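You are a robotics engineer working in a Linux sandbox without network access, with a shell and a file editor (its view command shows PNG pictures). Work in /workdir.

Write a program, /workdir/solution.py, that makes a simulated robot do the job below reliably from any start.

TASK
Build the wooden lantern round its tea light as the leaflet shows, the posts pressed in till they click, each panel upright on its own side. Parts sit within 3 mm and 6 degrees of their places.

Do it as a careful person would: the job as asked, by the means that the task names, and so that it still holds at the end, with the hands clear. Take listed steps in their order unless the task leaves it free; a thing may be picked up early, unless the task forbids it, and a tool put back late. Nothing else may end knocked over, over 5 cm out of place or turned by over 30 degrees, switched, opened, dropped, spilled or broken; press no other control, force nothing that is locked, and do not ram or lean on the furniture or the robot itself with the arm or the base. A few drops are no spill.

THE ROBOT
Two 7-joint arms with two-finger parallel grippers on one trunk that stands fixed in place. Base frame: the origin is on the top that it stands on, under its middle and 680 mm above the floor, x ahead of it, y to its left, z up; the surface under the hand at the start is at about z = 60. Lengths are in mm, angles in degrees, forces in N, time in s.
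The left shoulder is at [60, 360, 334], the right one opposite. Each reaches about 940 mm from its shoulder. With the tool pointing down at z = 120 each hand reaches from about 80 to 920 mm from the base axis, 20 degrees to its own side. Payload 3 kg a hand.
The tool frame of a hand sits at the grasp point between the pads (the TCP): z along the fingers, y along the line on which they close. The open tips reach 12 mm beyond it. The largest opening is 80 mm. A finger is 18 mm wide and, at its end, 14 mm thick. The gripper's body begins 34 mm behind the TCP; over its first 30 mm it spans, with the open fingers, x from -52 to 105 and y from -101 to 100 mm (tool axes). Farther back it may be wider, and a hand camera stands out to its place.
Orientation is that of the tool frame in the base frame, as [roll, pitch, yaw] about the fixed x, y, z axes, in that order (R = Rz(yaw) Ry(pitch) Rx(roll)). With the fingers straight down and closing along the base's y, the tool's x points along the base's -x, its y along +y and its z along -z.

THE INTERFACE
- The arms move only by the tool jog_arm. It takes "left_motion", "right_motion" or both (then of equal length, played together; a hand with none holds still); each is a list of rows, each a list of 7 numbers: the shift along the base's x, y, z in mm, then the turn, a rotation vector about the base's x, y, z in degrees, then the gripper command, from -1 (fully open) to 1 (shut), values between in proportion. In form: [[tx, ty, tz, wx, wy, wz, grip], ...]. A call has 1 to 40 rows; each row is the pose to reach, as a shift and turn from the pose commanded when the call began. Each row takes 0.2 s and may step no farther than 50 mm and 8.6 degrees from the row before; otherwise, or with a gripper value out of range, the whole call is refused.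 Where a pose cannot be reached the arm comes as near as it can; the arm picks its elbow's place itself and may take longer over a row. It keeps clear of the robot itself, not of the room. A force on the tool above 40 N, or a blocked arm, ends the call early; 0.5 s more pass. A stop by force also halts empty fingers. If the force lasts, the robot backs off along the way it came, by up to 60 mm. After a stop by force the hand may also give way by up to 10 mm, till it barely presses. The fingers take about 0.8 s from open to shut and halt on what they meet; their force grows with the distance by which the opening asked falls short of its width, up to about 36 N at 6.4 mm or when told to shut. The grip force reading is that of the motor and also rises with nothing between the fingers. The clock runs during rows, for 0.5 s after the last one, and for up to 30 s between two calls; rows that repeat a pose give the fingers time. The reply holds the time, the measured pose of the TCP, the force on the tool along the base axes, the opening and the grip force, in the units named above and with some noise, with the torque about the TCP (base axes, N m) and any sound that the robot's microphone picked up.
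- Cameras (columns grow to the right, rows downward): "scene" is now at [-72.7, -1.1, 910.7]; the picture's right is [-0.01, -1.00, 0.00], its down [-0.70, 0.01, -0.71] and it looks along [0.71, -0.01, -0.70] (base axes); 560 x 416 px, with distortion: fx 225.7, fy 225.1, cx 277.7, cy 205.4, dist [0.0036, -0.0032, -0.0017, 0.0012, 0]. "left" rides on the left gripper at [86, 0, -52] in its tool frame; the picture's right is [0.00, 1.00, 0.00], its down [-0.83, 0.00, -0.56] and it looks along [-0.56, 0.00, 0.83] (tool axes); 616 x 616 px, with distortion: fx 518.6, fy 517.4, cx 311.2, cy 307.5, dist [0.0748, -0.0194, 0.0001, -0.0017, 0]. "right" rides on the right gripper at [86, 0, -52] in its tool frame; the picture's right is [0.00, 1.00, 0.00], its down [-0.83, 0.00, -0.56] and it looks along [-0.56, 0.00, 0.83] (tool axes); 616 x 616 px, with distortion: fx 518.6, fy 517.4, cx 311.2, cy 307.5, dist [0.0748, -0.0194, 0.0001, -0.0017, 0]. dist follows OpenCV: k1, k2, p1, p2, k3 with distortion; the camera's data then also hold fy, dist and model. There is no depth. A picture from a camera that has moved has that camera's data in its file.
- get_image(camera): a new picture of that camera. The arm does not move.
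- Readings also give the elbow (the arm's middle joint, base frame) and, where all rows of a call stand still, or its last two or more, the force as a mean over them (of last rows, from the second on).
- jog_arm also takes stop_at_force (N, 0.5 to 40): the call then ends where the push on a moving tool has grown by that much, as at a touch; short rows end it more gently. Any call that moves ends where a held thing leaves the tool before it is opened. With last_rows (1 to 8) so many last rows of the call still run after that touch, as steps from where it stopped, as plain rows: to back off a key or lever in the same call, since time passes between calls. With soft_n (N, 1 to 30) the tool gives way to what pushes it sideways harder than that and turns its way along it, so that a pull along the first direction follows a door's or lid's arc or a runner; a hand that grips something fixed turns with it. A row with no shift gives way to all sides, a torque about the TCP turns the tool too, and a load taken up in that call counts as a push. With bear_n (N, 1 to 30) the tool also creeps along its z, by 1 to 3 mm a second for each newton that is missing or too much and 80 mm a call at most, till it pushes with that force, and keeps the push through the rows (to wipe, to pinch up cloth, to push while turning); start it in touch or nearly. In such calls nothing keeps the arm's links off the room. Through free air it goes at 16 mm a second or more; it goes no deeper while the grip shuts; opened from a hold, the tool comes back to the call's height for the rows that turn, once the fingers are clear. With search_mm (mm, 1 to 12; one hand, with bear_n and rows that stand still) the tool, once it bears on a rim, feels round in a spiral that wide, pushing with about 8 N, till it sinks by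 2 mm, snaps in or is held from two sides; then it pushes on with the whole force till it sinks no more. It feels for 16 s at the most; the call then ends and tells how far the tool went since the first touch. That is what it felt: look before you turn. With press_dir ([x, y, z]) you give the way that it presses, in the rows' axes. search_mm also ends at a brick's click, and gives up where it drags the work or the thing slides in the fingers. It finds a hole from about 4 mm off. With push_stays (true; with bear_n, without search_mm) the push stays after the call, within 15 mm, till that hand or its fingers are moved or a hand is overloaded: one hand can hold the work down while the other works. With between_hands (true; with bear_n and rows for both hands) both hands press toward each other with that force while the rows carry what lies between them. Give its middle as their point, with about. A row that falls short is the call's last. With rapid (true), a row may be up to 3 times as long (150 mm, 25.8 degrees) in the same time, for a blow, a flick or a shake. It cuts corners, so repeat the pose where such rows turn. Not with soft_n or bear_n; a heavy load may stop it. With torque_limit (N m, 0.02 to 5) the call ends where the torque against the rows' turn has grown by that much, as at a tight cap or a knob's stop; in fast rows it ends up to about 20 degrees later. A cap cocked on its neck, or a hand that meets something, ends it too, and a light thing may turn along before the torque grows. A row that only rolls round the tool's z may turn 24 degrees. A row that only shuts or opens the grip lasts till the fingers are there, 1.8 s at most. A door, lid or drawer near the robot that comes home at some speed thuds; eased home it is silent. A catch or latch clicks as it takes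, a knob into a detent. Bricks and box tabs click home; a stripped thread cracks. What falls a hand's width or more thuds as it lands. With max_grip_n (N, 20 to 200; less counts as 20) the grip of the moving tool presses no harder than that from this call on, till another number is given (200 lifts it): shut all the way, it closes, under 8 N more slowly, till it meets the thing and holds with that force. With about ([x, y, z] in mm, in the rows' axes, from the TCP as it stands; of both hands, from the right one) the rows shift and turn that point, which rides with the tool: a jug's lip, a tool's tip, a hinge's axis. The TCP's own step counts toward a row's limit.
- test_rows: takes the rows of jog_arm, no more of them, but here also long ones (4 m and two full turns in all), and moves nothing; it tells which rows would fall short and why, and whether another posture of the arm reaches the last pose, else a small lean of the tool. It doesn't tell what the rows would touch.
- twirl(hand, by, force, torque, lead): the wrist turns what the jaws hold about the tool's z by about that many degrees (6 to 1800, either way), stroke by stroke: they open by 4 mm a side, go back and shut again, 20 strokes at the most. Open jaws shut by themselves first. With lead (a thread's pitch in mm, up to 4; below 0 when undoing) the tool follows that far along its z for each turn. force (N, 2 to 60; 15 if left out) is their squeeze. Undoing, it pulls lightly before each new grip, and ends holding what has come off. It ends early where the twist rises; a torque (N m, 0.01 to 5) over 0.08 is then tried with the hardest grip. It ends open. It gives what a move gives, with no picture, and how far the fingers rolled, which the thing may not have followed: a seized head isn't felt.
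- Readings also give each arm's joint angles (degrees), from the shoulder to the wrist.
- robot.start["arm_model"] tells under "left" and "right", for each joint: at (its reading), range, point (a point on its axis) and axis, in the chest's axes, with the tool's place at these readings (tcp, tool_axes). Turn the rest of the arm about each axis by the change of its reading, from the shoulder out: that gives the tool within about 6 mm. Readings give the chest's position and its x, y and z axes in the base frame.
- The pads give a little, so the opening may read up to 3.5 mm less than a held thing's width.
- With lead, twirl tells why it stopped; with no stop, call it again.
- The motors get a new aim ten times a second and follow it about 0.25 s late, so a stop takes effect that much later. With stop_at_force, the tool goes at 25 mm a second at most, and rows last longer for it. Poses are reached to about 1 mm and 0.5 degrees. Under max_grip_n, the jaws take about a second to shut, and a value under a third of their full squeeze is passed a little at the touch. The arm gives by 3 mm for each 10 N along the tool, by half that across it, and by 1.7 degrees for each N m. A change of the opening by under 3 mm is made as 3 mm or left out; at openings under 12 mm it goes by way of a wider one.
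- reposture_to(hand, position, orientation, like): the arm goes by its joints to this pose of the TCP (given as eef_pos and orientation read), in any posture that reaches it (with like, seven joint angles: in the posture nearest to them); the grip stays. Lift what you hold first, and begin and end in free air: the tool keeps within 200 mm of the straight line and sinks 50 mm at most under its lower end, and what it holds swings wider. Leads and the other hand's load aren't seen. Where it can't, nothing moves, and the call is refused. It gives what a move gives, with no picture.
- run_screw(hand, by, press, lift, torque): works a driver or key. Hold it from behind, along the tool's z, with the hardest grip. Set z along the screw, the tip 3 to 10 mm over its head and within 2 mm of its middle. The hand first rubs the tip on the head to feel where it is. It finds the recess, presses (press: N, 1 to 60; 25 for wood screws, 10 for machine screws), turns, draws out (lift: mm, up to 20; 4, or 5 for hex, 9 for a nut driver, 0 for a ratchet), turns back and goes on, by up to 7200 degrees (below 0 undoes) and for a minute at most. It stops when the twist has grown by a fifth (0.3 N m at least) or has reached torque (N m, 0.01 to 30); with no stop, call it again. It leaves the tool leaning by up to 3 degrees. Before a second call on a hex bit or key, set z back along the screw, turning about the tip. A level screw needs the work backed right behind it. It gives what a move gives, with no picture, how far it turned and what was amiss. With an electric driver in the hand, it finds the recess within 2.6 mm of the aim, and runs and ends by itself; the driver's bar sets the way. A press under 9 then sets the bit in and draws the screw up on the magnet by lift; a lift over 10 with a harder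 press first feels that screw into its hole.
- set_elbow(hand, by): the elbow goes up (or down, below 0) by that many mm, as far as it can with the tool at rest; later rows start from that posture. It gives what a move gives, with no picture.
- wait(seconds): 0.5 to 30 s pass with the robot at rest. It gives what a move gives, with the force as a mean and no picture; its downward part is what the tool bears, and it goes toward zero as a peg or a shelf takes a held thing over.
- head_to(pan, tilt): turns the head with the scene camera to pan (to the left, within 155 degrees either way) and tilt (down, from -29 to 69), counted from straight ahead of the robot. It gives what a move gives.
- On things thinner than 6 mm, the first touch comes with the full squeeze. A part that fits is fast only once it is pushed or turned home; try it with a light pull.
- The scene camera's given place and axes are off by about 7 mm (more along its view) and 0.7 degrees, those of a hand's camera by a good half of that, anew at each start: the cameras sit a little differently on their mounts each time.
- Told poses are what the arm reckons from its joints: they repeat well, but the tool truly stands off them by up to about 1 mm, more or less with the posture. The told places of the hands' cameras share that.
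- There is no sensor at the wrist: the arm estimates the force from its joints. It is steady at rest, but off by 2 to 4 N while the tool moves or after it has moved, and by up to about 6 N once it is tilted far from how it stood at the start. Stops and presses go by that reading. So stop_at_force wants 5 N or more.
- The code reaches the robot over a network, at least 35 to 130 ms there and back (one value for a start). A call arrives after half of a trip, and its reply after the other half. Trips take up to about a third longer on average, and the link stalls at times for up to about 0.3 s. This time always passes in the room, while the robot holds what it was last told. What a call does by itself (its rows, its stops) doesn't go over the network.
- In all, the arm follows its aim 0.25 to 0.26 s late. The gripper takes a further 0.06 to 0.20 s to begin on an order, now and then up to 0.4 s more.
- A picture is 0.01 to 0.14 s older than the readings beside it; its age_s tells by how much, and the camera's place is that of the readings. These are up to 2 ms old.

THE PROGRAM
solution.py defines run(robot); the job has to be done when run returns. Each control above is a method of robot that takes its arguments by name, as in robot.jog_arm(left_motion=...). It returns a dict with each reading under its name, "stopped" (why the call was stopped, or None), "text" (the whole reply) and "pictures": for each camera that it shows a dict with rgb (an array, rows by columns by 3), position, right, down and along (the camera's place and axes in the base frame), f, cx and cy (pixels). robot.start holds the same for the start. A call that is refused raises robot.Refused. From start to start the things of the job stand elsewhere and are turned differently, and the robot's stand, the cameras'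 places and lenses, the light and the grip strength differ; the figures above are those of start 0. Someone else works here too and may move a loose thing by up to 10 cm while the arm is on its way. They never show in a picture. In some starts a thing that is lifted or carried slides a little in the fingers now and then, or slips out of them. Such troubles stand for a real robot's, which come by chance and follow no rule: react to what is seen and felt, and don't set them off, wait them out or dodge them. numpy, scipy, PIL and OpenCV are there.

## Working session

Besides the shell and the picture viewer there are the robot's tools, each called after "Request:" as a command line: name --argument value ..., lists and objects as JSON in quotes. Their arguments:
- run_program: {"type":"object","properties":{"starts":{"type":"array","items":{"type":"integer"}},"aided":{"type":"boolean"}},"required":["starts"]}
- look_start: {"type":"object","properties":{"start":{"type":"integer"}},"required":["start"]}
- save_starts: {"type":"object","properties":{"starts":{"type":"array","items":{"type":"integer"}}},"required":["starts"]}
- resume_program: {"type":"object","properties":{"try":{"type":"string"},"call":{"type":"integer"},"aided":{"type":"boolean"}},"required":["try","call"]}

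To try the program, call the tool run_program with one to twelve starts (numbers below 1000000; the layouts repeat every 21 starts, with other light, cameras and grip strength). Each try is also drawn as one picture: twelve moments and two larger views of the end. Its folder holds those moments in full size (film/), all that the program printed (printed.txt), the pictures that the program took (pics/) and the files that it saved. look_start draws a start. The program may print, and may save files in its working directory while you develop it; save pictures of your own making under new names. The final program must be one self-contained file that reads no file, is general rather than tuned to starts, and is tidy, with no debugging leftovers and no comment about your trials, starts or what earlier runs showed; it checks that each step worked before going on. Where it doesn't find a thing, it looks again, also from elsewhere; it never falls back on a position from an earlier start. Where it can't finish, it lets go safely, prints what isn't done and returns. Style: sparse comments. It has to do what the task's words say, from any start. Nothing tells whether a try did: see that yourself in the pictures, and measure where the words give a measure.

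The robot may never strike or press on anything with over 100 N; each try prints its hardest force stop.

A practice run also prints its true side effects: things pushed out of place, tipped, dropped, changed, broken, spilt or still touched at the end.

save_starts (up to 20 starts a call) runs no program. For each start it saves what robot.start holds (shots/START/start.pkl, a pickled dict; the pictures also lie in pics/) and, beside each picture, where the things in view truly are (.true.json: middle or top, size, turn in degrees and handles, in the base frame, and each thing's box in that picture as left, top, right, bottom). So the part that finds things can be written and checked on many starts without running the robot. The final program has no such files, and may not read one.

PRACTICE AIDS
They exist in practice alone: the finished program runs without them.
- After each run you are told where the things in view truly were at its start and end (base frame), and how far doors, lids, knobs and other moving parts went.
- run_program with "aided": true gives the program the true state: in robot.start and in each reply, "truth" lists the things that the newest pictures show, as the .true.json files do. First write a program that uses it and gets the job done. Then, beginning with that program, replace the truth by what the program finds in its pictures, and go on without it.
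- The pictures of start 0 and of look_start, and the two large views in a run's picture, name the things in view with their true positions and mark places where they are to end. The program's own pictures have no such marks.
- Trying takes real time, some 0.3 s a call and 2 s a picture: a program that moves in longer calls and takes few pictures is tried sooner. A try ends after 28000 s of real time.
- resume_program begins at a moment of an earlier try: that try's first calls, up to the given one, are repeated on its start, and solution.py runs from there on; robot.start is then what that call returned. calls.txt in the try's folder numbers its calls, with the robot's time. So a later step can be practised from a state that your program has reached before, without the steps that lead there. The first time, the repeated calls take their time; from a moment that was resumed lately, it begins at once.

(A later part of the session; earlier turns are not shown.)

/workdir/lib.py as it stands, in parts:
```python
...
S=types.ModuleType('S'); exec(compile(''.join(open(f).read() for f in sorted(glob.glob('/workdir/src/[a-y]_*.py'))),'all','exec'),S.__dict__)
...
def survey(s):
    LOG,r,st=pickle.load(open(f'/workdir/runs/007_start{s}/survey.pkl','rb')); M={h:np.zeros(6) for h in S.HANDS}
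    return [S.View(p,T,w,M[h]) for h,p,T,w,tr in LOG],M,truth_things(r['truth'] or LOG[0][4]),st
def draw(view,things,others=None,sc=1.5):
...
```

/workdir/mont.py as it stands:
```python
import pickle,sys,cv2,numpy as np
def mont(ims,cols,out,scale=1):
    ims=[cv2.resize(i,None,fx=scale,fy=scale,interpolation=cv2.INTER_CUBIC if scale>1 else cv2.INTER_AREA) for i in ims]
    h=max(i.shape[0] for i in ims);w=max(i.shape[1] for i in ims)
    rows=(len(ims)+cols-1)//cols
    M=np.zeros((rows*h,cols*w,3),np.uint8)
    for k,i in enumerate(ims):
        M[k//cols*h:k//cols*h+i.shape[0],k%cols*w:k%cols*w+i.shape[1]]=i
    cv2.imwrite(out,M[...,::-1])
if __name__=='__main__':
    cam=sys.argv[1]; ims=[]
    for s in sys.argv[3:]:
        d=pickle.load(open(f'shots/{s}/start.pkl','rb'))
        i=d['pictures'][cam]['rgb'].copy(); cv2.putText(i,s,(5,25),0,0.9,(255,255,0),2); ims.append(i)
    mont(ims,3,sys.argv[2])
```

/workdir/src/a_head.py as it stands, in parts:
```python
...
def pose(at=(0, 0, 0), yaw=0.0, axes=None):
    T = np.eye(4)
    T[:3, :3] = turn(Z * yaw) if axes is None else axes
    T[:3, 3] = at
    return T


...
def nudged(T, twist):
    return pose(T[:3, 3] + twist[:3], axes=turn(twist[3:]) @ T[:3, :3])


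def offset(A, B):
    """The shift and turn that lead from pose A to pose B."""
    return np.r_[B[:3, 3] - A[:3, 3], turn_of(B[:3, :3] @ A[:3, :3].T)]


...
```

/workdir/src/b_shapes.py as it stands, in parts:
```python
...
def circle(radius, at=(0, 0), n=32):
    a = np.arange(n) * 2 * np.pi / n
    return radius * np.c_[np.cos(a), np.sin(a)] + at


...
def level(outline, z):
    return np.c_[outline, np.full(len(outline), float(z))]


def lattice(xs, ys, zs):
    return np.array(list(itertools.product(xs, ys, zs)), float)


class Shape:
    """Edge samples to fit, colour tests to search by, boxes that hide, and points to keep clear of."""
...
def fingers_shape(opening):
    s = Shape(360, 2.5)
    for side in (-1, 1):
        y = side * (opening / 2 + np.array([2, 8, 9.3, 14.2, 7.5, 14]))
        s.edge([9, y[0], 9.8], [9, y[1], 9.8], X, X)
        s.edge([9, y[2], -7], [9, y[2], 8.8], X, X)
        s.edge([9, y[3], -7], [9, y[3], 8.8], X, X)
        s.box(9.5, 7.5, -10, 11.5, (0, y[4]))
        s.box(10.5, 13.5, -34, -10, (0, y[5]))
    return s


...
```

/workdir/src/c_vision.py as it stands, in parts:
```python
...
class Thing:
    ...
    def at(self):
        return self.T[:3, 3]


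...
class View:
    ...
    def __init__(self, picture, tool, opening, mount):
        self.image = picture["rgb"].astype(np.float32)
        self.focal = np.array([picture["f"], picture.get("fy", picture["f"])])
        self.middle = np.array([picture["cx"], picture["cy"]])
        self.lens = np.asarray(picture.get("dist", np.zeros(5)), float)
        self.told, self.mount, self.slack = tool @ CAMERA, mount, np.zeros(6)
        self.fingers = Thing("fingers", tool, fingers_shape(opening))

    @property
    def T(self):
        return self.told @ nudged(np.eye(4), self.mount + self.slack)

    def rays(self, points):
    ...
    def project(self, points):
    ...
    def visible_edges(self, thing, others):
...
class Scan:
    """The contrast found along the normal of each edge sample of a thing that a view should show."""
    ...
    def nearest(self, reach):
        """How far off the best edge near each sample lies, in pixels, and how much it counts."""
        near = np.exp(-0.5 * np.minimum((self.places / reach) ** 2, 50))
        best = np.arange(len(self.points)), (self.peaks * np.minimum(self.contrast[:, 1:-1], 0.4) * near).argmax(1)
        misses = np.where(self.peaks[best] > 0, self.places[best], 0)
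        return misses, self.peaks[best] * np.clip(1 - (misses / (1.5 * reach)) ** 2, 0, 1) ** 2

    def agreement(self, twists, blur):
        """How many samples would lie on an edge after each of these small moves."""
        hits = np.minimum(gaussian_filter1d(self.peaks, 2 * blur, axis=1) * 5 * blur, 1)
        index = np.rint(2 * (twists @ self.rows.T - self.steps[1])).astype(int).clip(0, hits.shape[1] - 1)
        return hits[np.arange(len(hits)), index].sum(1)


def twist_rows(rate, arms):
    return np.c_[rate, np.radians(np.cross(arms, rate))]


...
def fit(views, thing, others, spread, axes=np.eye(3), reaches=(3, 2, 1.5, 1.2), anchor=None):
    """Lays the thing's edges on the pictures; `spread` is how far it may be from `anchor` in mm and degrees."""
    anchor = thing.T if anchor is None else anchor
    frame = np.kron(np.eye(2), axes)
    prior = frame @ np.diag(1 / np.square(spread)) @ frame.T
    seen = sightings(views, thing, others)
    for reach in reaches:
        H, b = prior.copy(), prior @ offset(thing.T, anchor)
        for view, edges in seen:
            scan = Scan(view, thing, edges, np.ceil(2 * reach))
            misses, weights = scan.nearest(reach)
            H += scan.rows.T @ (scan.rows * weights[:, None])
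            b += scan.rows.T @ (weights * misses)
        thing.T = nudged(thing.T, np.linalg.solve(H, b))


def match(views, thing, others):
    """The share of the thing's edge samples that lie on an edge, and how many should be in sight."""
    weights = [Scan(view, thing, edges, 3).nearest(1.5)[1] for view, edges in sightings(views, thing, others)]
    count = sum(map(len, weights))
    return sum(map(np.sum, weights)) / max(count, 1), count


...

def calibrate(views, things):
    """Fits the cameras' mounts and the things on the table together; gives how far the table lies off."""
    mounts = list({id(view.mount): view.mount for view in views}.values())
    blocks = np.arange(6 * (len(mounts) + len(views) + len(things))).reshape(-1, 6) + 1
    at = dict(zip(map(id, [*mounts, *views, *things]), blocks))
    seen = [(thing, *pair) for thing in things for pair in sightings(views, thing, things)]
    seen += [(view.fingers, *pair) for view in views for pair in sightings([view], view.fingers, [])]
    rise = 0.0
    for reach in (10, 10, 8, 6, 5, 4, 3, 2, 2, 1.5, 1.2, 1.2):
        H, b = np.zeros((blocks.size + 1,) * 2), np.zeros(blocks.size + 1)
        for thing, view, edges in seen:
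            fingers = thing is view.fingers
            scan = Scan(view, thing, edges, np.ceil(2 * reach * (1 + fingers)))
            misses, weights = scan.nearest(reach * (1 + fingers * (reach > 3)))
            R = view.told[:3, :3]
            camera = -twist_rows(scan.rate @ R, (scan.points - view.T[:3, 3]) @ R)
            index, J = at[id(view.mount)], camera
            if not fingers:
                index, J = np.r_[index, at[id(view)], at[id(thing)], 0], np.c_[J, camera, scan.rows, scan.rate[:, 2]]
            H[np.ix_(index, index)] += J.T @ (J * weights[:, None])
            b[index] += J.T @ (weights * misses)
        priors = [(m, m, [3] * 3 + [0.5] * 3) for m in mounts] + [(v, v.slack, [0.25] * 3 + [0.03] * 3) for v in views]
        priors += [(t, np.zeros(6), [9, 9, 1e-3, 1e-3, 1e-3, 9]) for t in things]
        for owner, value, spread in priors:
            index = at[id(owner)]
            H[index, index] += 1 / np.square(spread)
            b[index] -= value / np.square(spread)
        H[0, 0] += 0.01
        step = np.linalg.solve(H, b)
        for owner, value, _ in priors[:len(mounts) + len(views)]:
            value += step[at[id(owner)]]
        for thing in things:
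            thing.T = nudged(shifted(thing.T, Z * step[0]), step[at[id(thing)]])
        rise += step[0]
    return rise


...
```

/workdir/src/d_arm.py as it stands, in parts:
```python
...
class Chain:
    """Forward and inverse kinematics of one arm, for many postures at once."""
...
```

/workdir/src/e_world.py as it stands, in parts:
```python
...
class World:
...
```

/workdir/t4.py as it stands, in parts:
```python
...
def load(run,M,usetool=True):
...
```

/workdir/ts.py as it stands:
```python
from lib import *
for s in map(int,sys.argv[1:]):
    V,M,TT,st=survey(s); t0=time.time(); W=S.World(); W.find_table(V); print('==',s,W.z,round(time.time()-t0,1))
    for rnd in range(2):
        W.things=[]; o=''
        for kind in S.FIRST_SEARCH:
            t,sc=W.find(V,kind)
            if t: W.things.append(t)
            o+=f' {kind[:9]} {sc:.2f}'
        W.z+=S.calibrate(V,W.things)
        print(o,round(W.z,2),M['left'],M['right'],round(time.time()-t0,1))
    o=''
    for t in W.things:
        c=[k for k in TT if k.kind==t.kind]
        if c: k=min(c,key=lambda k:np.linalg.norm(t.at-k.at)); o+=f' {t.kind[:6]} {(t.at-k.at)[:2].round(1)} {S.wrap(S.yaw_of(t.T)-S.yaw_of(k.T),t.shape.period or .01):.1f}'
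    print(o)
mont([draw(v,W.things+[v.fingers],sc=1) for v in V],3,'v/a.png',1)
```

View /workdir/v/a.png

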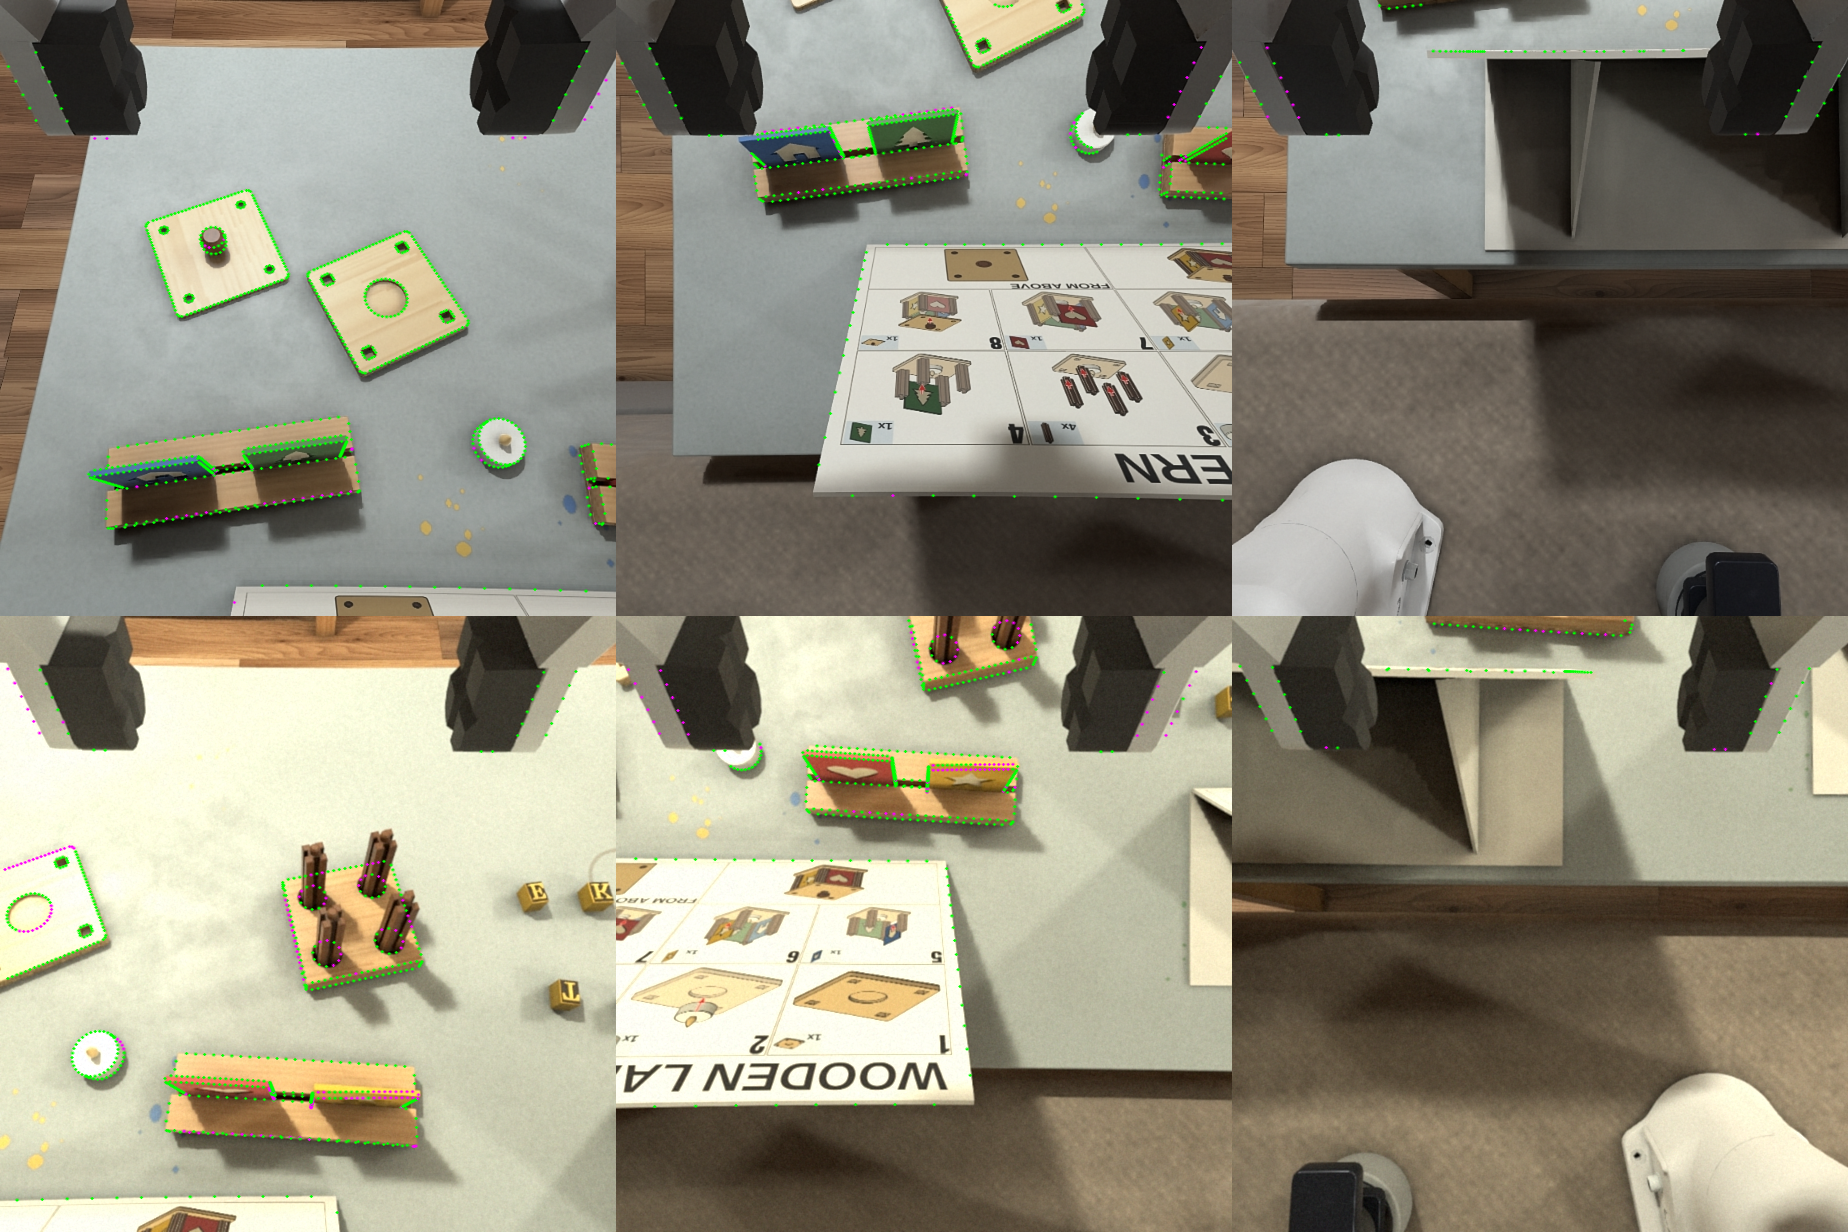

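```bash
cd /workdir && python - <<'E'
from lib import *
for s in (0,1,2,3):
    LOG,r,st=pickle.load(open(f'/workdir/runs/007_start{s}/survey.pkl','rb'))
    for h,p,T,w,tr in LOG:
        told=S.pose(p['position'],axes=np.c_[p['right'],p['down'],p['along']])
        print(s,h,S.offset(T@S.CAMERA,told),w,p['age_s'])
E
grep -n "" runs/006_start7/printed.txt | head -12 | cut -c1-330
```

```text
0 left [-0.12 -0.43 -0.21 -0.   -0.03  0.04] 59.8 0.114
0 left [-0.08 -0.44  0.2  -0.   -0.    0.02] 59.8 0.123
0 left [-0.03 -0.26  0.2   0.02 -0.03 -0.04] 59.8 0.126
0 right [-1.94 -0.18  0.56 -0.05  0.04 -0.01] 59.8 0.138
0 right [-1.36 -0.06  0.35 -0.04  0.09  0.06] 59.8 0.114
0 right [-1.78  0.14  0.58 -0.04  0.02  0.06] 59.8 0.127
1 left [-0.64  0.11 -0.04 -0.02 -0.02 -0.06] 60.1 0.044
1 left [-0.85  0.07  0.4   0.02  0.09 -0.07] 60.1 0.053
1 left [-0.63  0.13 -0.2  -0.    0.09 -0.04] 60.1 0.023
1 right [ 0.46 -0.04  0.56 -0.05  0.04 -0.12] 60.1 0.025
1 right [ 0.74  0.31  0.65 -0.02  0.06 -0.05] 60.1 0.024
1 right [ 0.67 -0.17  0.8   0.02  0.   -0.13] 60.1 0.037
2 left [ 0.08  0.15  0.39  0.08  0.09 -0.  ] 60.1 0.03
2 left [ 0.08  0.18  0.07  0.13  0.14 -0.08] 60.1 0.039
2 left [ 0.07  0.26  0.3   0.16  0.05 -0.05] 60.1 0.047
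2 right [-0.91 -1.    0.42  0.1   0.14 -0.08] 60.1 0.03
2 right [-1.28 -0.9   0.7   0.17  0.08 -0.14] 60.1 0.048
2 right [-1.13 -0.93  0.4   0.1   0.05 -0.07] 60.1 0.033
3 left [-0.94  0.15  0.46 -0.05 -0.    0.02] 59.9 0.033
3 left [-0.25  0.15  0.5  -0.04  0.07  0.04] 59.9 0.022
3 left [-0.68 -0.01  0.28  0.01  0.06  0.04] 59.9 0.029
3 right [ 1.11 -0.27  1.35  0.04  0.23  0.03] 59.9 0.035
3 right [1.25 0.26 0.7  0.07 0.24 0.03] 59.9 0.024
3 right [ 0.98  0.32  0.17  0.03 -0.01 -0.02] 59.9 0.021
1:mv left 1.6 [547.6 376.6 485.3] [547.3, 376.8, 485.6] [-179.9, 0.1, 180.0] [1.3, -13.3, -2.9, 110.7, -0.6, 82.4, -1.5] F [-2.3, -0.8, -0.4] w 80.0 0.0 None []
2:mv right 2.8 [ 537.6 -299.8  427.7] [537.4, -299.7, 427.4] [-180.0, 0.0, -180.0] [3.6, -14.5, 3.2, 120.4, 0.8, 74.0, 6.6] F [-0.5, -0.7, -0.1] w 80.0 0.0 None []
3:mv right 4.0 [ 450. -250.  380.] [449.6, -249.8, 379.9] [-179.9, 0.2, 179.9] [7.1, -27.4, 7.7, 138.9, 3.7, 68.2, 12.7] F [-1.4, 0.8, 0.1] w 80.0 0.1 None []
4:mv right 5.9 [300. -50. 300.] [299.8, -50.1, 299.7] [-179.9, 0.0, -135.0] [29.6, -27.1, 22.0, 149.2, 11.7, 56.7, -2.0] F [0.4, -1.0, -0.1] w 80.0 0.0 None []
5:mv right 7.8 [271.2 -29.8 120.8] [271.3, -30.1, 120.3] [-179.8, -33.9, -135.1] [28.6, 15.6, 26.3, 133.6, -0.9, 65.8, 11.7] F [-0.6, -0.9, -0.3] w 80.0 0.0 None []
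6:mv right 9.6 [223.2 -77.8 125.3] [222.8, -77.9, 125.7] [-179.8, -0.1, -135.2] [33.8, -12.3, 30.9, 169.1, 16.2, 22.5, 4.2] F [0.8, 0.6, -0.5] w 80.0 0.0 None []
7:mv right 12.8 [237.4 -54.4 128.2] [237.7, -54.0, 127.7] [179.9, -9.8, 135.1] [26.7, -8.5, 35.9, 164.0, 37.0, 24.3, 73.3] F [-0.9, -2.1, -0.4] w 80.0 0.1 None []
8:mv right 18.2 [246.6 -63.6 128.2] [246.2, -63.2, 128.0] [180.0, -10.1, -44.8] [32.6, -7.8, 28.3, 163.2, -13.4, 27.0, -62.5] F [-0.1, -0.7, -0.4] w 80.0 0.0 None []
9:mv right 21.2 [300. -50. 250.] [300.0, -49.5, 250.1] [-179.9, -20.2, -135.4] [23.8, -9.7, 27.0, 138.7, 6.5, 70.4, 1.8] F [-1.3, 0.9, 0.1] w 80.0 0.0 None []
10:mv right 22.2 [300. -50. 250.] [300.0, -49.4, 250.0] [180.0, -20.2, -134.8] [23.9, -9.7, 27.0, 138.6, 6.3, 70.4, 1.4] F [-1.3, 1.0, 0.0] w 60.1 0.1 None []
11:mv right 23.4 [300. -50. 250.] [300.0, -49.4, 250.0] [180.0, -20.2, -134.8] [23.9, -9.7, 27.0, 138.6, 6.3, 70.4, 1.4] F [-1.4, 1.1, 0.2] w 39.9 0.0 None []
12:mv right 24.4 [300. -50. 250.] [300.0, -49.4, 249.9] [180.0, -20.2, -134.8] [23.9, -9.7, 27.0, 138.7, 6.3, 70.4, 1.4] F [-1.4, 1.2, 0.2] w 19.9 0.0 None []
```

```bash
cd /workdir && python - <<'E'
s=open('src/c_vision.py').read()
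s=s.replace('''        self.told, self.mount, self.slack = tool @ CAMERA, mount, np.zeros(6)
        self.fingers = Thing("fingers", tool, fingers_shape(opening))

    @property
    def T(self):
        return self.told @ nudged(np.eye(4), self.mount + self.slack)
''','''        self.tool, self.mount, self.slack = tool, mount, np.zeros(6)
        self.fingers = Thing("fingers", tool, fingers_shape(opening))
        self.place()

    def place(self):
        self.fingers.T = nudged(self.tool, self.slack)
        self.T = self.fingers.T @ CAMERA @ nudged(np.eye(4), self.mount)
''')
s=s.replace('''            R = view.told[:3, :3]
            camera = -twist_rows(scan.rate @ R, (scan.points - view.T[:3, 3]) @ R)
            index, J = at[id(view.mount)], camera
            if not fingers:
                index, J = np.r_[index, at[id(view)], at[id(thing)], 0], np.c_[J, camera, scan.rows, scan.rate[:, 2]]
''','''            R = view.T[:3, :3]
            index, J = at[id(view.mount)], -twist_rows(scan.rate @ R, (scan.points - view.T[:3, 3]) @ R)
            if not fingers:
                index = np.r_[index, at[id(view)], at[id(thing)], 0]
                J = np.c_[J, -twist_rows(scan.rate, scan.points - view.tool[:3, 3]), scan.rows, scan.rate[:, 2]]
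''')
s=s.replace('''        rise += step[0]
''','''        for view in views:
            view.place()
        rise += step[0]
''')
open('src/c_vision.py','w').write(s)
E
python ts.py 0 1 2 3; python - <<'E'
from lib import *
st=pickle.load(open('shots/1/start.pkl','rb'))
for h in S.HANDS:
    c=S.Chain(st,h); print(c.low,c.high,c.axes[0],c.shoulder)
V,M,TT,st=survey(1)
# mast
for k in (2,5):
    v=V[k]
    im=v.image.astype(np.uint8).copy()
    for z,col in((0,(255,0,0)),(100,(0,255,0)),(200,(0,0,255)),(300,(255,255,0))):
        P=S.level(S.circle(60,n=60),z); px,ok=v.project(P)
        for p in px[ok]: cv2.circle(im,tuple(p.round().astype(int)),1,col,-1)
        P=S.level(S.circle(90,(60,360 if k==2 else -360),n=60),z); px,ok=v.project(P)
        for p in px[ok]: cv2.circle(im,tuple(p.round().astype(int)),1,col,-1)
    V[k]=im[:300][::-1,::-1]
mont([V[2],V[5]],2,'v/a.png',1.3)
E
```

```text
== 0 60.0 3.9
 leaflet 0.58 post hold 0.70 panel hol 0.77 panel hol 0.61 base 0.92 roof 0.97 tea light 0.80 fir 0.89 house 0.85 star 0.60 heart 0.67 59.44 [-0.34  0.5   1.49 -0.01 -0.13  0.05] [ 2.21 -1.37 -0.38 -0.03 -0.34  0.31] 9.7
 leaflet 0.63 post hold 0.77 panel hol 0.79 panel hol 0.77 base 0.93 roof 0.97 tea light 0.92 fir 0.94 house 0.91 star 0.82 heart 0.90 59.15 [-0.31  0.75  1.29  0.09 -0.1   0.14] [ 2.26 -1.14 -0.49  0.11 -0.34  0.36] 15.8
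 base [-0.4 -2.5] -0.6 roof [ 1.  -2.3] 0.0 tea li [-1.6 -1.8] -0.0 fir [-2.  -1.7] 3.8 house [-0.3 -1.2] -0.8 star [-1.9 -4.8] 0.1 heart [-5.5 -4.7] 0.2
== 1 0.0 4.0
 leaflet 0.65 post hold 0.62 panel hol 0.68 panel hol 0.56 base 0.53 roof 0.79 tea light 0.55 fir 0.82 house 0.86 star 0.85 heart 0.70 -0.79 [-1.12 -2.59  1.05  0.2  -0.33  0.09] [-1.24 -4.68 -1.16 -0.    0.33 -0.58] 10.4
 leaflet 0.68 post hold 0.75 panel hol 0.88 panel hol 0.76 base 0.95 roof 0.95 tea light 0.89 fir 0.86 house 0.84 star 0.90 heart 0.79 -0.85 [-0.96 -2.67  1.09  0.14 -0.41  0.11] [-1.05 -4.67 -1.2  -0.02  0.26 -0.52] 17.1
 base [-1.1 -2.4] -0.4 roof [-0.7 -2.5] -0.0 tea li [-0.3 -1.5] 0.0 fir [ 0.1 -3.1] 1.2 house [ 0.4 -2.1] -0.5 star [2.6 0.1] -1.6 heart [-1.3 -1. ] 0.1
== 2 60.0 3.7
 leaflet 0.67 post hold 0.67 panel hol 0.63 panel hol 0.62 base 0.70 roof 0.88 tea light 0.62 fir 0.72 house 0.72 star 0.73 heart 0.68 61.72 [-1.99 -1.43  0.94  0.23  0.13 -0.07] [-1.81 -2.6  -1.35  0.01 -0.17 -0.33] 9.4
 leaflet 0.88 post hold 0.69 panel hol 0.78 panel hol 0.77 base 0.88 roof 0.93 tea light 0.90 fir 0.94 house 0.90 star 0.86 heart 0.80 61.36 [-1.97 -1.1   0.76  0.44  0.13 -0.05] [-1.7  -2.17 -1.56  0.28 -0.21 -0.29] 15.1
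 base [-2.4  0.6] -0.1 roof [-2.1  1.8] -0.1 tea li [-2.7  0.4] -0.0 fir [-2.9  0.7] -0.3 house [-3.2  0.5] -0.3 star [-4.4  1.1] 3.9 heart [-4.1 -1. ] -3.0
== 3 -15.0 3.4
 leaflet 0.54 post hold 0.52 panel hol 0.57 panel hol 0.48 base 0.49 roof 0.31 tea light 0.39 fir 0.57 house 0.03 star 0.66 heart 0.63 3.95 [-0.15 -0.18 -7.5  -0.28 -0.5  -0.13] [-0.65 -4.09  0.33 -0.32  0.55  0.17] 9.6
 leaflet 0.49 post hold 0.78 panel hol 0.85 panel hol 0.78 base 0.94 roof 0.91 tea light 0.89 fir 0.77 house 0.85 star 0.85 heart 0.85 4.35 [-0.13  0.18 -7.6  -0.07 -0.5  -0.13] [-0.69 -3.76  0.2  -0.11  0.56  0.15] 15.8
 base [-4.1  0.4] 0.2 roof [-3.1 -0. ] -0.2 tea li [-3.2  0.2] 0.0 fir [-2.8 -0.8] 1.0 house [-2.4 -0.5] -0.4 star [-3.9  1.7] 0.1 heart [0.7 1.5] -0.8
[-164.  -99. -164.    6. -164.  -33. -209.] [164.  99. 164. 174. 164. 179. 119.] [ 0.  0. -1.] [ 60.14 359.88 333.7 ]
[-164.  -99. -164.    6. -164.  -33. -209.] [164.  99. 164. 174. 164. 179. 119.] [0. 0. 1.] [  59.86 -360.12  333.7 ]
```

View /workdir/v/a.png

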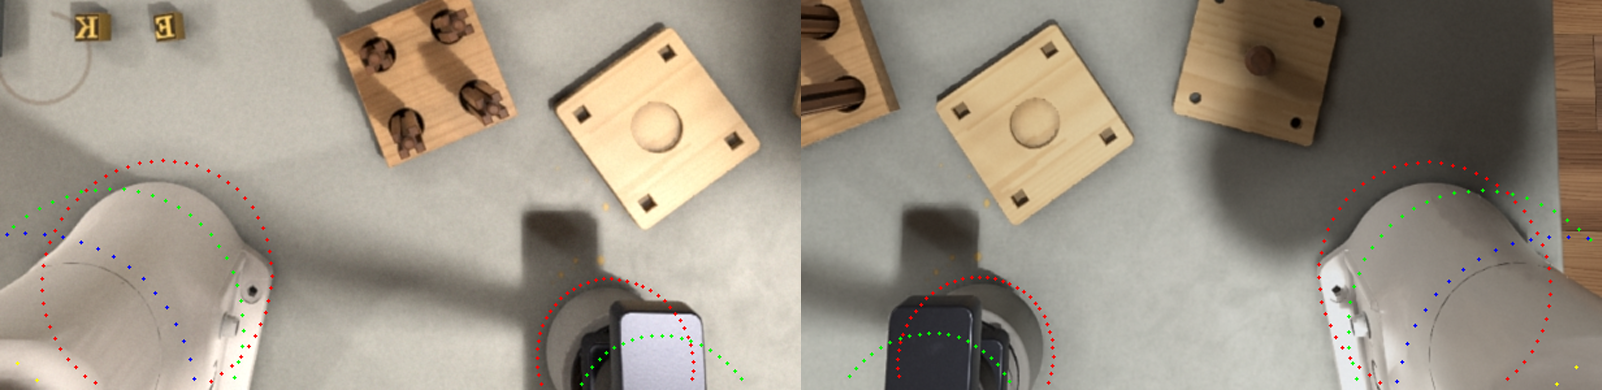

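```bash
cd /workdir && python - <<'E'
from lib import *
ims=[]
for s in (2,3,4,5,15,20):
    V,M,TT,st=survey(s)
    for k in (0,5):
        im=draw(V[k],[V[k].fingers],sc=1.5)[:260]; ims.append(im)
mont(ims,2,'v/a.png',1)
E
```

```text
(no output)
```

View /workdir/v/a.png

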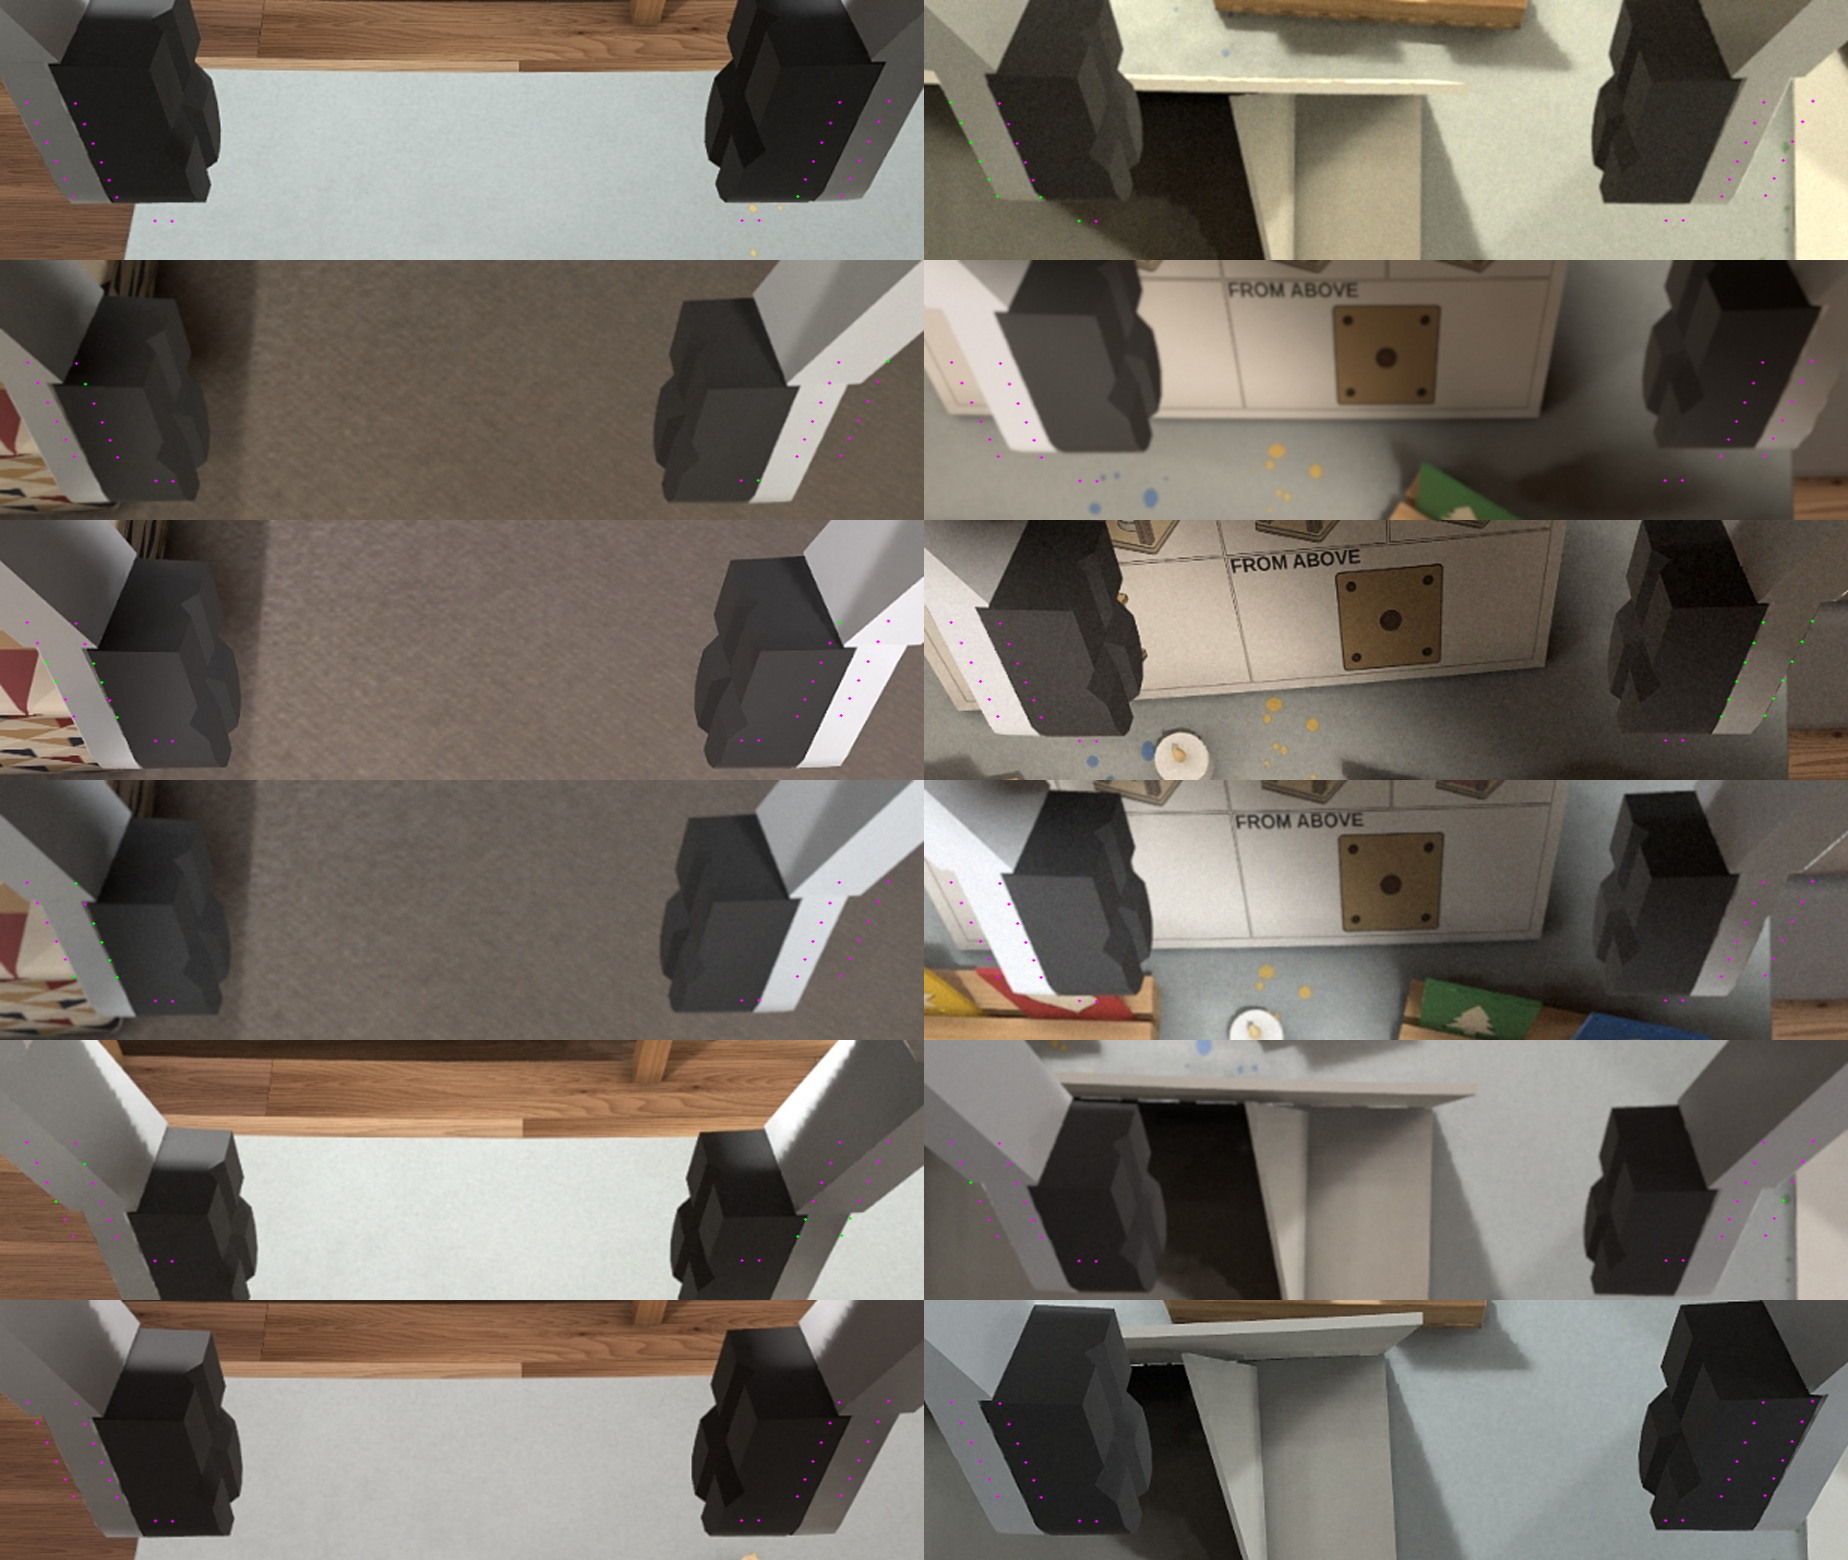

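```bash
cd /workdir && python - <<'E'
s=open('src/c_vision.py').read()
s=s.replace('''def calibrate(views, things):''','''def align_on_fingers(views):
    """A first guess at one camera's mount, from where it shows the fingers."""
    for span in (8.0, 2.0):
        steps = np.linspace(-span, span, 33)
        shifts = lattice(steps, steps, 1.5 * steps[::2])
        votes = -0.02 * np.square(shifts).sum(1)
        for view in views:
            scan = Scan(view, view.fingers, view.visible_edges(view.fingers, []), 12 * span)
            votes += scan.agreement(np.c_[shifts @ view.T[:3, :3].T, 0 * shifts], max(1.0, span / 4))
        views[0].mount[:3] -= shifts[votes.argmax()]
        for view in views:
            view.place()


def calibrate(views, things):''')
s=s.replace('''            scan = Scan(view, thing, edges, np.ceil(2 * reach * (1 + fingers)))
            misses, weights = scan.nearest(reach * (1 + fingers * (reach > 3)))
''','''            scan = Scan(view, thing, edges, np.ceil(2 * reach))
            misses, weights = scan.nearest(reach)
''')
open('src/c_vision.py','w').write(s)
s=open('src/b_shapes.py').read()
s=s.replace("s = Shape(360, 2.5)","s = Shape(360, 1.3)").replace("np.array([2, 8, 9.3,","np.array([2, 9, 9.3,")
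open('src/b_shapes.py','w').write(s)
s=open('ts.py').read()
s=s.replace("W=S.World();","W=S.World(); S.align_on_fingers(V[:3]); S.align_on_fingers(V[3:]); print(M,[round(S.match([v],v.fingers,[])[0],2) for v in V]);")
s=s.replace("round(time.time()-t0,1))\n    o=''","round(time.time()-t0,1),[round(S.match([v],v.fingers,[])[0],2) for v in V])\n    o=''")
open('ts.py','w').write(s)
E
(python ts.py 2 3 4 5 15 20 > v/o1.txt &  python ts.py 0 1 6 8 9 17 > v/o2.txt; wait); cat v/o1.txt v/o2.txt | sed 's/np.float64//g; s/array//g' | awk 'NR%5!=3' | cut -c1-290
```

```text
{'left': ([0.75, 0.  , 6.  , 0.  , 0.  , 0.  ]), 'right': ([-1.75, -2.5 , -1.5 ,  0.  ,  0.  ,  0.  ])} [(0.84), (0.86), (0.89), (0.81), (0.79), (0.77)]
== 2 60.0 4.6
 leaflet 0.90 post hold 0.70 panel hol 0.78 panel hol 0.78 base 0.89 roof 0.94 tea light 0.89 fir 0.95 house 0.91 star 0.89 heart 0.85 59.13 [ 0.97  0.24  6.02  0.2  -0.12  0.02] [-1.57 -2.59 -1.29  0.01 -0.23 -0.18] 22.0 [(0.9), (0.9), (0.91), (0.89), (0.86), (0.83)]
 base [1.1 1. ] -0.1 roof [1.6 1.7] -0.2 tea li [0.6 1.1] -0.0 fir [0.6 1.4] -0.3 house [0.5 0.7] -0.5 star [-1.9  1.2] 3.6 heart [0.8 0.4] -0.3
{'left': ([-3.25,  2.  , -1.88,  0.  ,  0.  ,  0.  ]), 'right': ([ 2.5 , -1.75,  5.62,  0.  ,  0.  ,  0.  ])} [(0.81), (0.83), (0.9), (0.72), (0.72), (0.77)]
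== 3 0.0 3.8
 leaflet 0.83 post hold 0.78 panel hol 0.85 panel hol 0.77 base 0.94 roof 0.91 tea light 0.90 fir 0.76 house 0.84 star 0.87 heart 0.85 0.13 [-2.76  1.89 -1.89 -0.06 -0.32 -0.06] [ 1.94 -1.75  5.57 -0.06  0.38  0.1 ] 21.8 [(0.85), (0.85), (0.92), (0.79), (0.81), (0.87)]
 base [-1.8  0.6] 0.2 roof [-0.8  0.5] -0.2 tea li [-1.4  0.5] 0.0 fir [-0.6  0.1] 1.1 house [-0.2  0.3] -0.3 star [-1.8  0.9] -0.0 heart [2.5 0.6] -2.0
{'left': ([1.38, 3.38, 0.38, 0.  , 0.  , 0.  ]), 'right': ([-0.88,  0.12,  2.25,  0.  ,  0.  ,  0.  ])} [(0.87), (0.9), (0.88), (0.81), (0.8), (0.79)]
== 4 0.0 4.0
 leaflet 0.79 post hold 0.80 panel hol 0.83 panel hol 0.81 base 0.98 roof 0.95 tea light 0.93 fir 0.91 house 0.76 star 0.90 heart 0.86 -0.84 [ 0.82  3.4   0.26  0.04  0.28 -0.11] [-1.55  0.73  2.23  0.41  0.41  0.01] 21.7 [(0.87), (0.92), (0.91), (0.92), (0.88), (0.85)]
 base [-1.3 -0.6] -0.2 roof [-1.3 -1. ] 0.3 tea li [-1.  -0.8] 0.0 fir [ 2.7 -1.7] 0.1 house [ 0.6 -1.6] -3.3 star [-0.9 -0.1] 0.5 heart [ 1.4 -0.6] -2.6
{'left': ([-1.62, -0.12, -5.62,  0.  ,  0.  ,  0.  ]), 'right': ([-1.12, -1.62, -3.38,  0.  ,  0.  ,  0.  ])} [(0.8), (0.85), (0.85), (0.79), (0.84), (0.83)]
== 5 0.0 3.7
 leaflet 0.78 post hold 0.76 panel hol 0.75 panel hol 0.74 base 0.95 roof 0.92 tea light 0.89 fir 0.87 house 0.86 star 0.86 heart 0.78 -0.07 [-0.65 -0.42 -5.6  -0.17 -0.3   0.45] [-1.18 -1.83 -3.08 -0.1   0.01 -0.09] 20.6 [(0.84), (0.9), (0.92), (0.86), (0.86), (0.83)]
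 base [-1.1  0.1] 0.3 roof [-1.7  0.6] 0.1 tea li [-0.8  0.7] -0.0 fir [-0.7 -0.2] 0.8 house [-1.1  0.5] -0.2 star [3.1 0.1] -1.4 heart [-1.2  0.5] 0.0
{'left': ([ 1.12,  4.  , -9.75,  0.  ,  0.  ,  0.  ]), 'right': ([ 0.62, -5.5 ,  6.75,  0.  ,  0.  ,  0.  ])} [(0.83), (0.82), (0.86), (0.09), (0.1), (0.1)]
== 15 45.0 3.5
 leaflet 0.85 post hold 0.67 panel hol 0.69 panel hol 0.66 base 0.90 roof 0.70 tea light 0.87 fir 0.64 house 0.90 star 0.58 heart 0.62 52.87 [  0.18   4.77 -10.01   0.42   0.38  -0.27] [ 0.94 -9.63  0.41 -0.82  0.39 -0.4 ] 19.2 [(0.85), (0.84), (0.91), (0.16), (0.11), (0.14)]
 base [-2.6  2.2] -0.2 roof [-2.9  3.2] -0.3 tea li [-3.2  1.2] -0.0 fir [-3.   1.7] -0.5 house [-6.5  2.6] 0.5 star [-4.8  3.4] -0.1 heart [-5.8  2.2] -5.8
{'left': ([ 1.38,  1.5 , -0.75,  0.  ,  0.  ,  0.  ]), 'right': ([1.75, 3.62, 7.12, 0.  , 0.  , 0.  ])} [(0.81), (0.82), (0.84), (0.66), (0.71), (0.69)]
== 20 60.0 3.7
 leaflet 0.83 post hold 0.76 panel hol 0.81 panel hol 0.78 base 0.94 roof 0.83 tea light 0.90 fir 0.95 house 0.84 star 0.93 heart 0.85 58.1 [ 1.43  2.25 -1.14  0.43 -0.02  0.02] [ 2.32  3.79  7.01  0.17 -0.22  0.37] 18.9 [(0.85), (0.83), (0.86), (0.9), (0.86), (0.9)]
 base [ 0.5 -0.1] 0.3 roof [0.4 0.3] 0.5 tea li [ 0.2 -0.3] -0.0 fir [-2.7 -0.3] -4.5 house [-0.1  0.9] -0.4 star [-3.  -0.4] 3.4 heart [-0.6  0.3] -0.3
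{'left': ([-0.62,  0.62,  1.5 ,  0.  ,  0.  ,  0.  ]), 'right': ([3.62, 0.38, 4.88, 0.  , 0.  , 0.  ])} [(0.85), (0.81), (0.81), (0.81), (0.8), (0.8)]
== 0 60.0 4.6
 leaflet 0.92 post hold 0.79 panel hol 0.80 panel hol 0.80 base 0.93 roof 0.88 tea light 0.91 fir 0.95 house 0.93 star 0.85 heart 0.92 58.76 [-1.09  0.42  1.66 -0.04  0.18 -0.19] [ 3.96  0.26  4.82 -0.11 -0.13  0.19] 21.1 [(0.87), (0.88), (0.88), (0.91), (0.85), (0.89)]
 base [1.1 0.7] -0.3 roof [1.9 0.7] 0.4 tea li [0.8 0.5] -0.0 fir [-0.7 -0.3] 4.0 house [0.3 0.1] -0.4 star [ 1.1 -0.3] 0.6 heart [-1.  -0.8] 4.5
{'left': ([-1.75, -2.88,  1.12,  0.  ,  0.  ,  0.  ]), 'right': ([ 4.75, -4.25, -1.5 ,  0.  ,  0.  ,  0.  ])} [(0.84), (0.91), (0.95), (0.85), (0.77), (0.78)]
== 1 0.0 4.3
 leaflet 0.83 post hold 0.77 panel hol 0.87 panel hol 0.76 base 0.95 roof 0.95 tea light 0.90 fir 0.85 house 0.86 star 0.90 heart 0.80 -0.29 [-1.21 -2.59  1.03  0.18 -0.24  0.14] [ 4.27 -4.44 -1.25  0.05  0.01 -0.5 ] 22.7 [(0.85), (0.93), (0.96), (0.93), (0.85), (0.88)]
 base [-1.  -0.2] -0.4 roof [-0.9  0. ] -0.1 tea li [-0.7  0.7] 0.0 fir [ 0.6 -0.4] -0.0 house [-0.   0.5] -0.5 star [2.4 1.5] -1.6 heart [-1.6  0.8] 0.0
{'left': ([ 4.38, -1.12,  1.12,  0.  ,  0.  ,  0.  ]), 'right': ([ 2.75,  1.5 , -2.25,  0.  ,  0.  ,  0.  ])} [(0.79), (0.86), (0.81), (0.79), (0.77), (0.83)]
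== 6 0.0 4.2
 leaflet 0.72 post hold 0.81 panel hol 0.80 panel hol 0.80 base 0.95 roof 0.91 tea light 0.90 fir 0.51 house 0.90 star 0.94 heart 0.89 -1.1 [ 4.83 -1.74  1.73 -0.29  0.01  0.46] [ 2.83  1.17 -2.07 -0.16 -0.15 -0.19] 22.2 [(0.88), (0.94), (0.94), (0.85), (0.8), (0.82)]
 base [-1.6 -1.2] -0.0 roof [-2.  -1.1] -0.2 tea li [-1.1 -0.9] -0.0 fir [ 2.4 -3.5] 0.8 house [-1.3 -1.7] -0.0 star [-1.7 -0.8] 0.0 heart [-1.7 -0.3] 0.2
{'left': ([ 6.12, -3.12, -9.38,  0.  ,  0.  ,  0.  ]), 'right': ([-6.25, -8.88, -5.62,  0.  ,  0.  ,  0.  ])} [(0.89), (0.89), (0.88), (0.16), (0.18), (0.2)]
== 8 0.0 4.1
 leaflet 0.55 post hold 0.76 panel hol 0.79 panel hol 0.77 base 0.94 roof 0.92 tea light 0.91 fir 0.78 house 0.58 star 0.88 heart 0.80 -2.16 [ 5.37 -1.68 -9.67  0.96  0.56  0.28] [-6.77 -9.81 -5.01 -0.49  0.78  0.24] 21.2 [(0.83), (0.83), (0.84), (0.15), (0.15), (0.16)]
 base [-8.1  0.4] -0.5 roof [-9.6  0.5] -0.1 tea li [-10.8   1.4] -0.0 fir [-9.7 -2.4] 0.1 house [-11.1  -2. ] -1.0 star [-3.9 -0.6] 1.1 heart [-2.9 -0.5] -4.2
{'left': ([5.5 , 2.12, 0.75, 0.  , 0.  , 0.  ]), 'right': ([ 2.88, -1.38,  8.62,  0.  ,  0.  ,  0.  ])} [(0.79), (0.84), (0.86), (0.81), (0.79), (0.83)]
== 9 0.0 3.6
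 leaflet 0.69 post hold 0.83 panel hol 0.81 panel hol 0.80 base 0.95 roof 0.92 tea light 0.90 fir 0.79 house 0.86 star 0.86 heart 0.88 -0.11 [5.59 2.47 0.85 0.19 0.02 0.17] [ 2.48 -0.81  8.31  0.48  0.09 -0.31] 20.5 [(0.85), (0.9), (0.91), (0.88), (0.83), (0.9)]
 base [-0.2 -0.8] -0.2 roof [-0.5 -1. ] 0.3 tea li [-0.5 -0.6] 0.0 fir [ 0.9 -0.7] 1.6 house [ 0.  -0.4] 0.3 star [3.5 1.1] 0.4 heart [ 3.3 -0.5] -1.5
{'left': ([ 0.25, -3.88, -3.  ,  0.  ,  0.  ,  0.  ]), 'right': ([ 0.5 , -1.38, -4.12,  0.  ,  0.  ,  0.  ])} [(0.82), (0.8), (0.83), (0.82), (0.77), (0.77)]
== 17 60.0 3.9
 leaflet 0.85 post hold 0.67 panel hol 0.84 panel hol 0.81 base 0.92 roof 0.92 tea light 0.88 fir 0.93 house 0.85 star 0.88 heart 0.91 58.94 [ 0.71 -3.38 -3.22  0.31 -0.06  0.36] [ 1.37 -1.45 -4.   -0.01 -0.27  0.45] 18.5 [(0.89), (0.89), (0.89), (0.92), (0.87), (0.89)]
 base [-0.3 -1.1] -0.5 roof [-0.5  0. ] -0.2 tea li [-0.7 -0.5] 0.0 fir [-0.2 -0.5] 0.5 house [-0.7 -0.4] -0.0 star [-0.9 -1.3] 0.2 heart [-3.9 -1.5] -4.0
```

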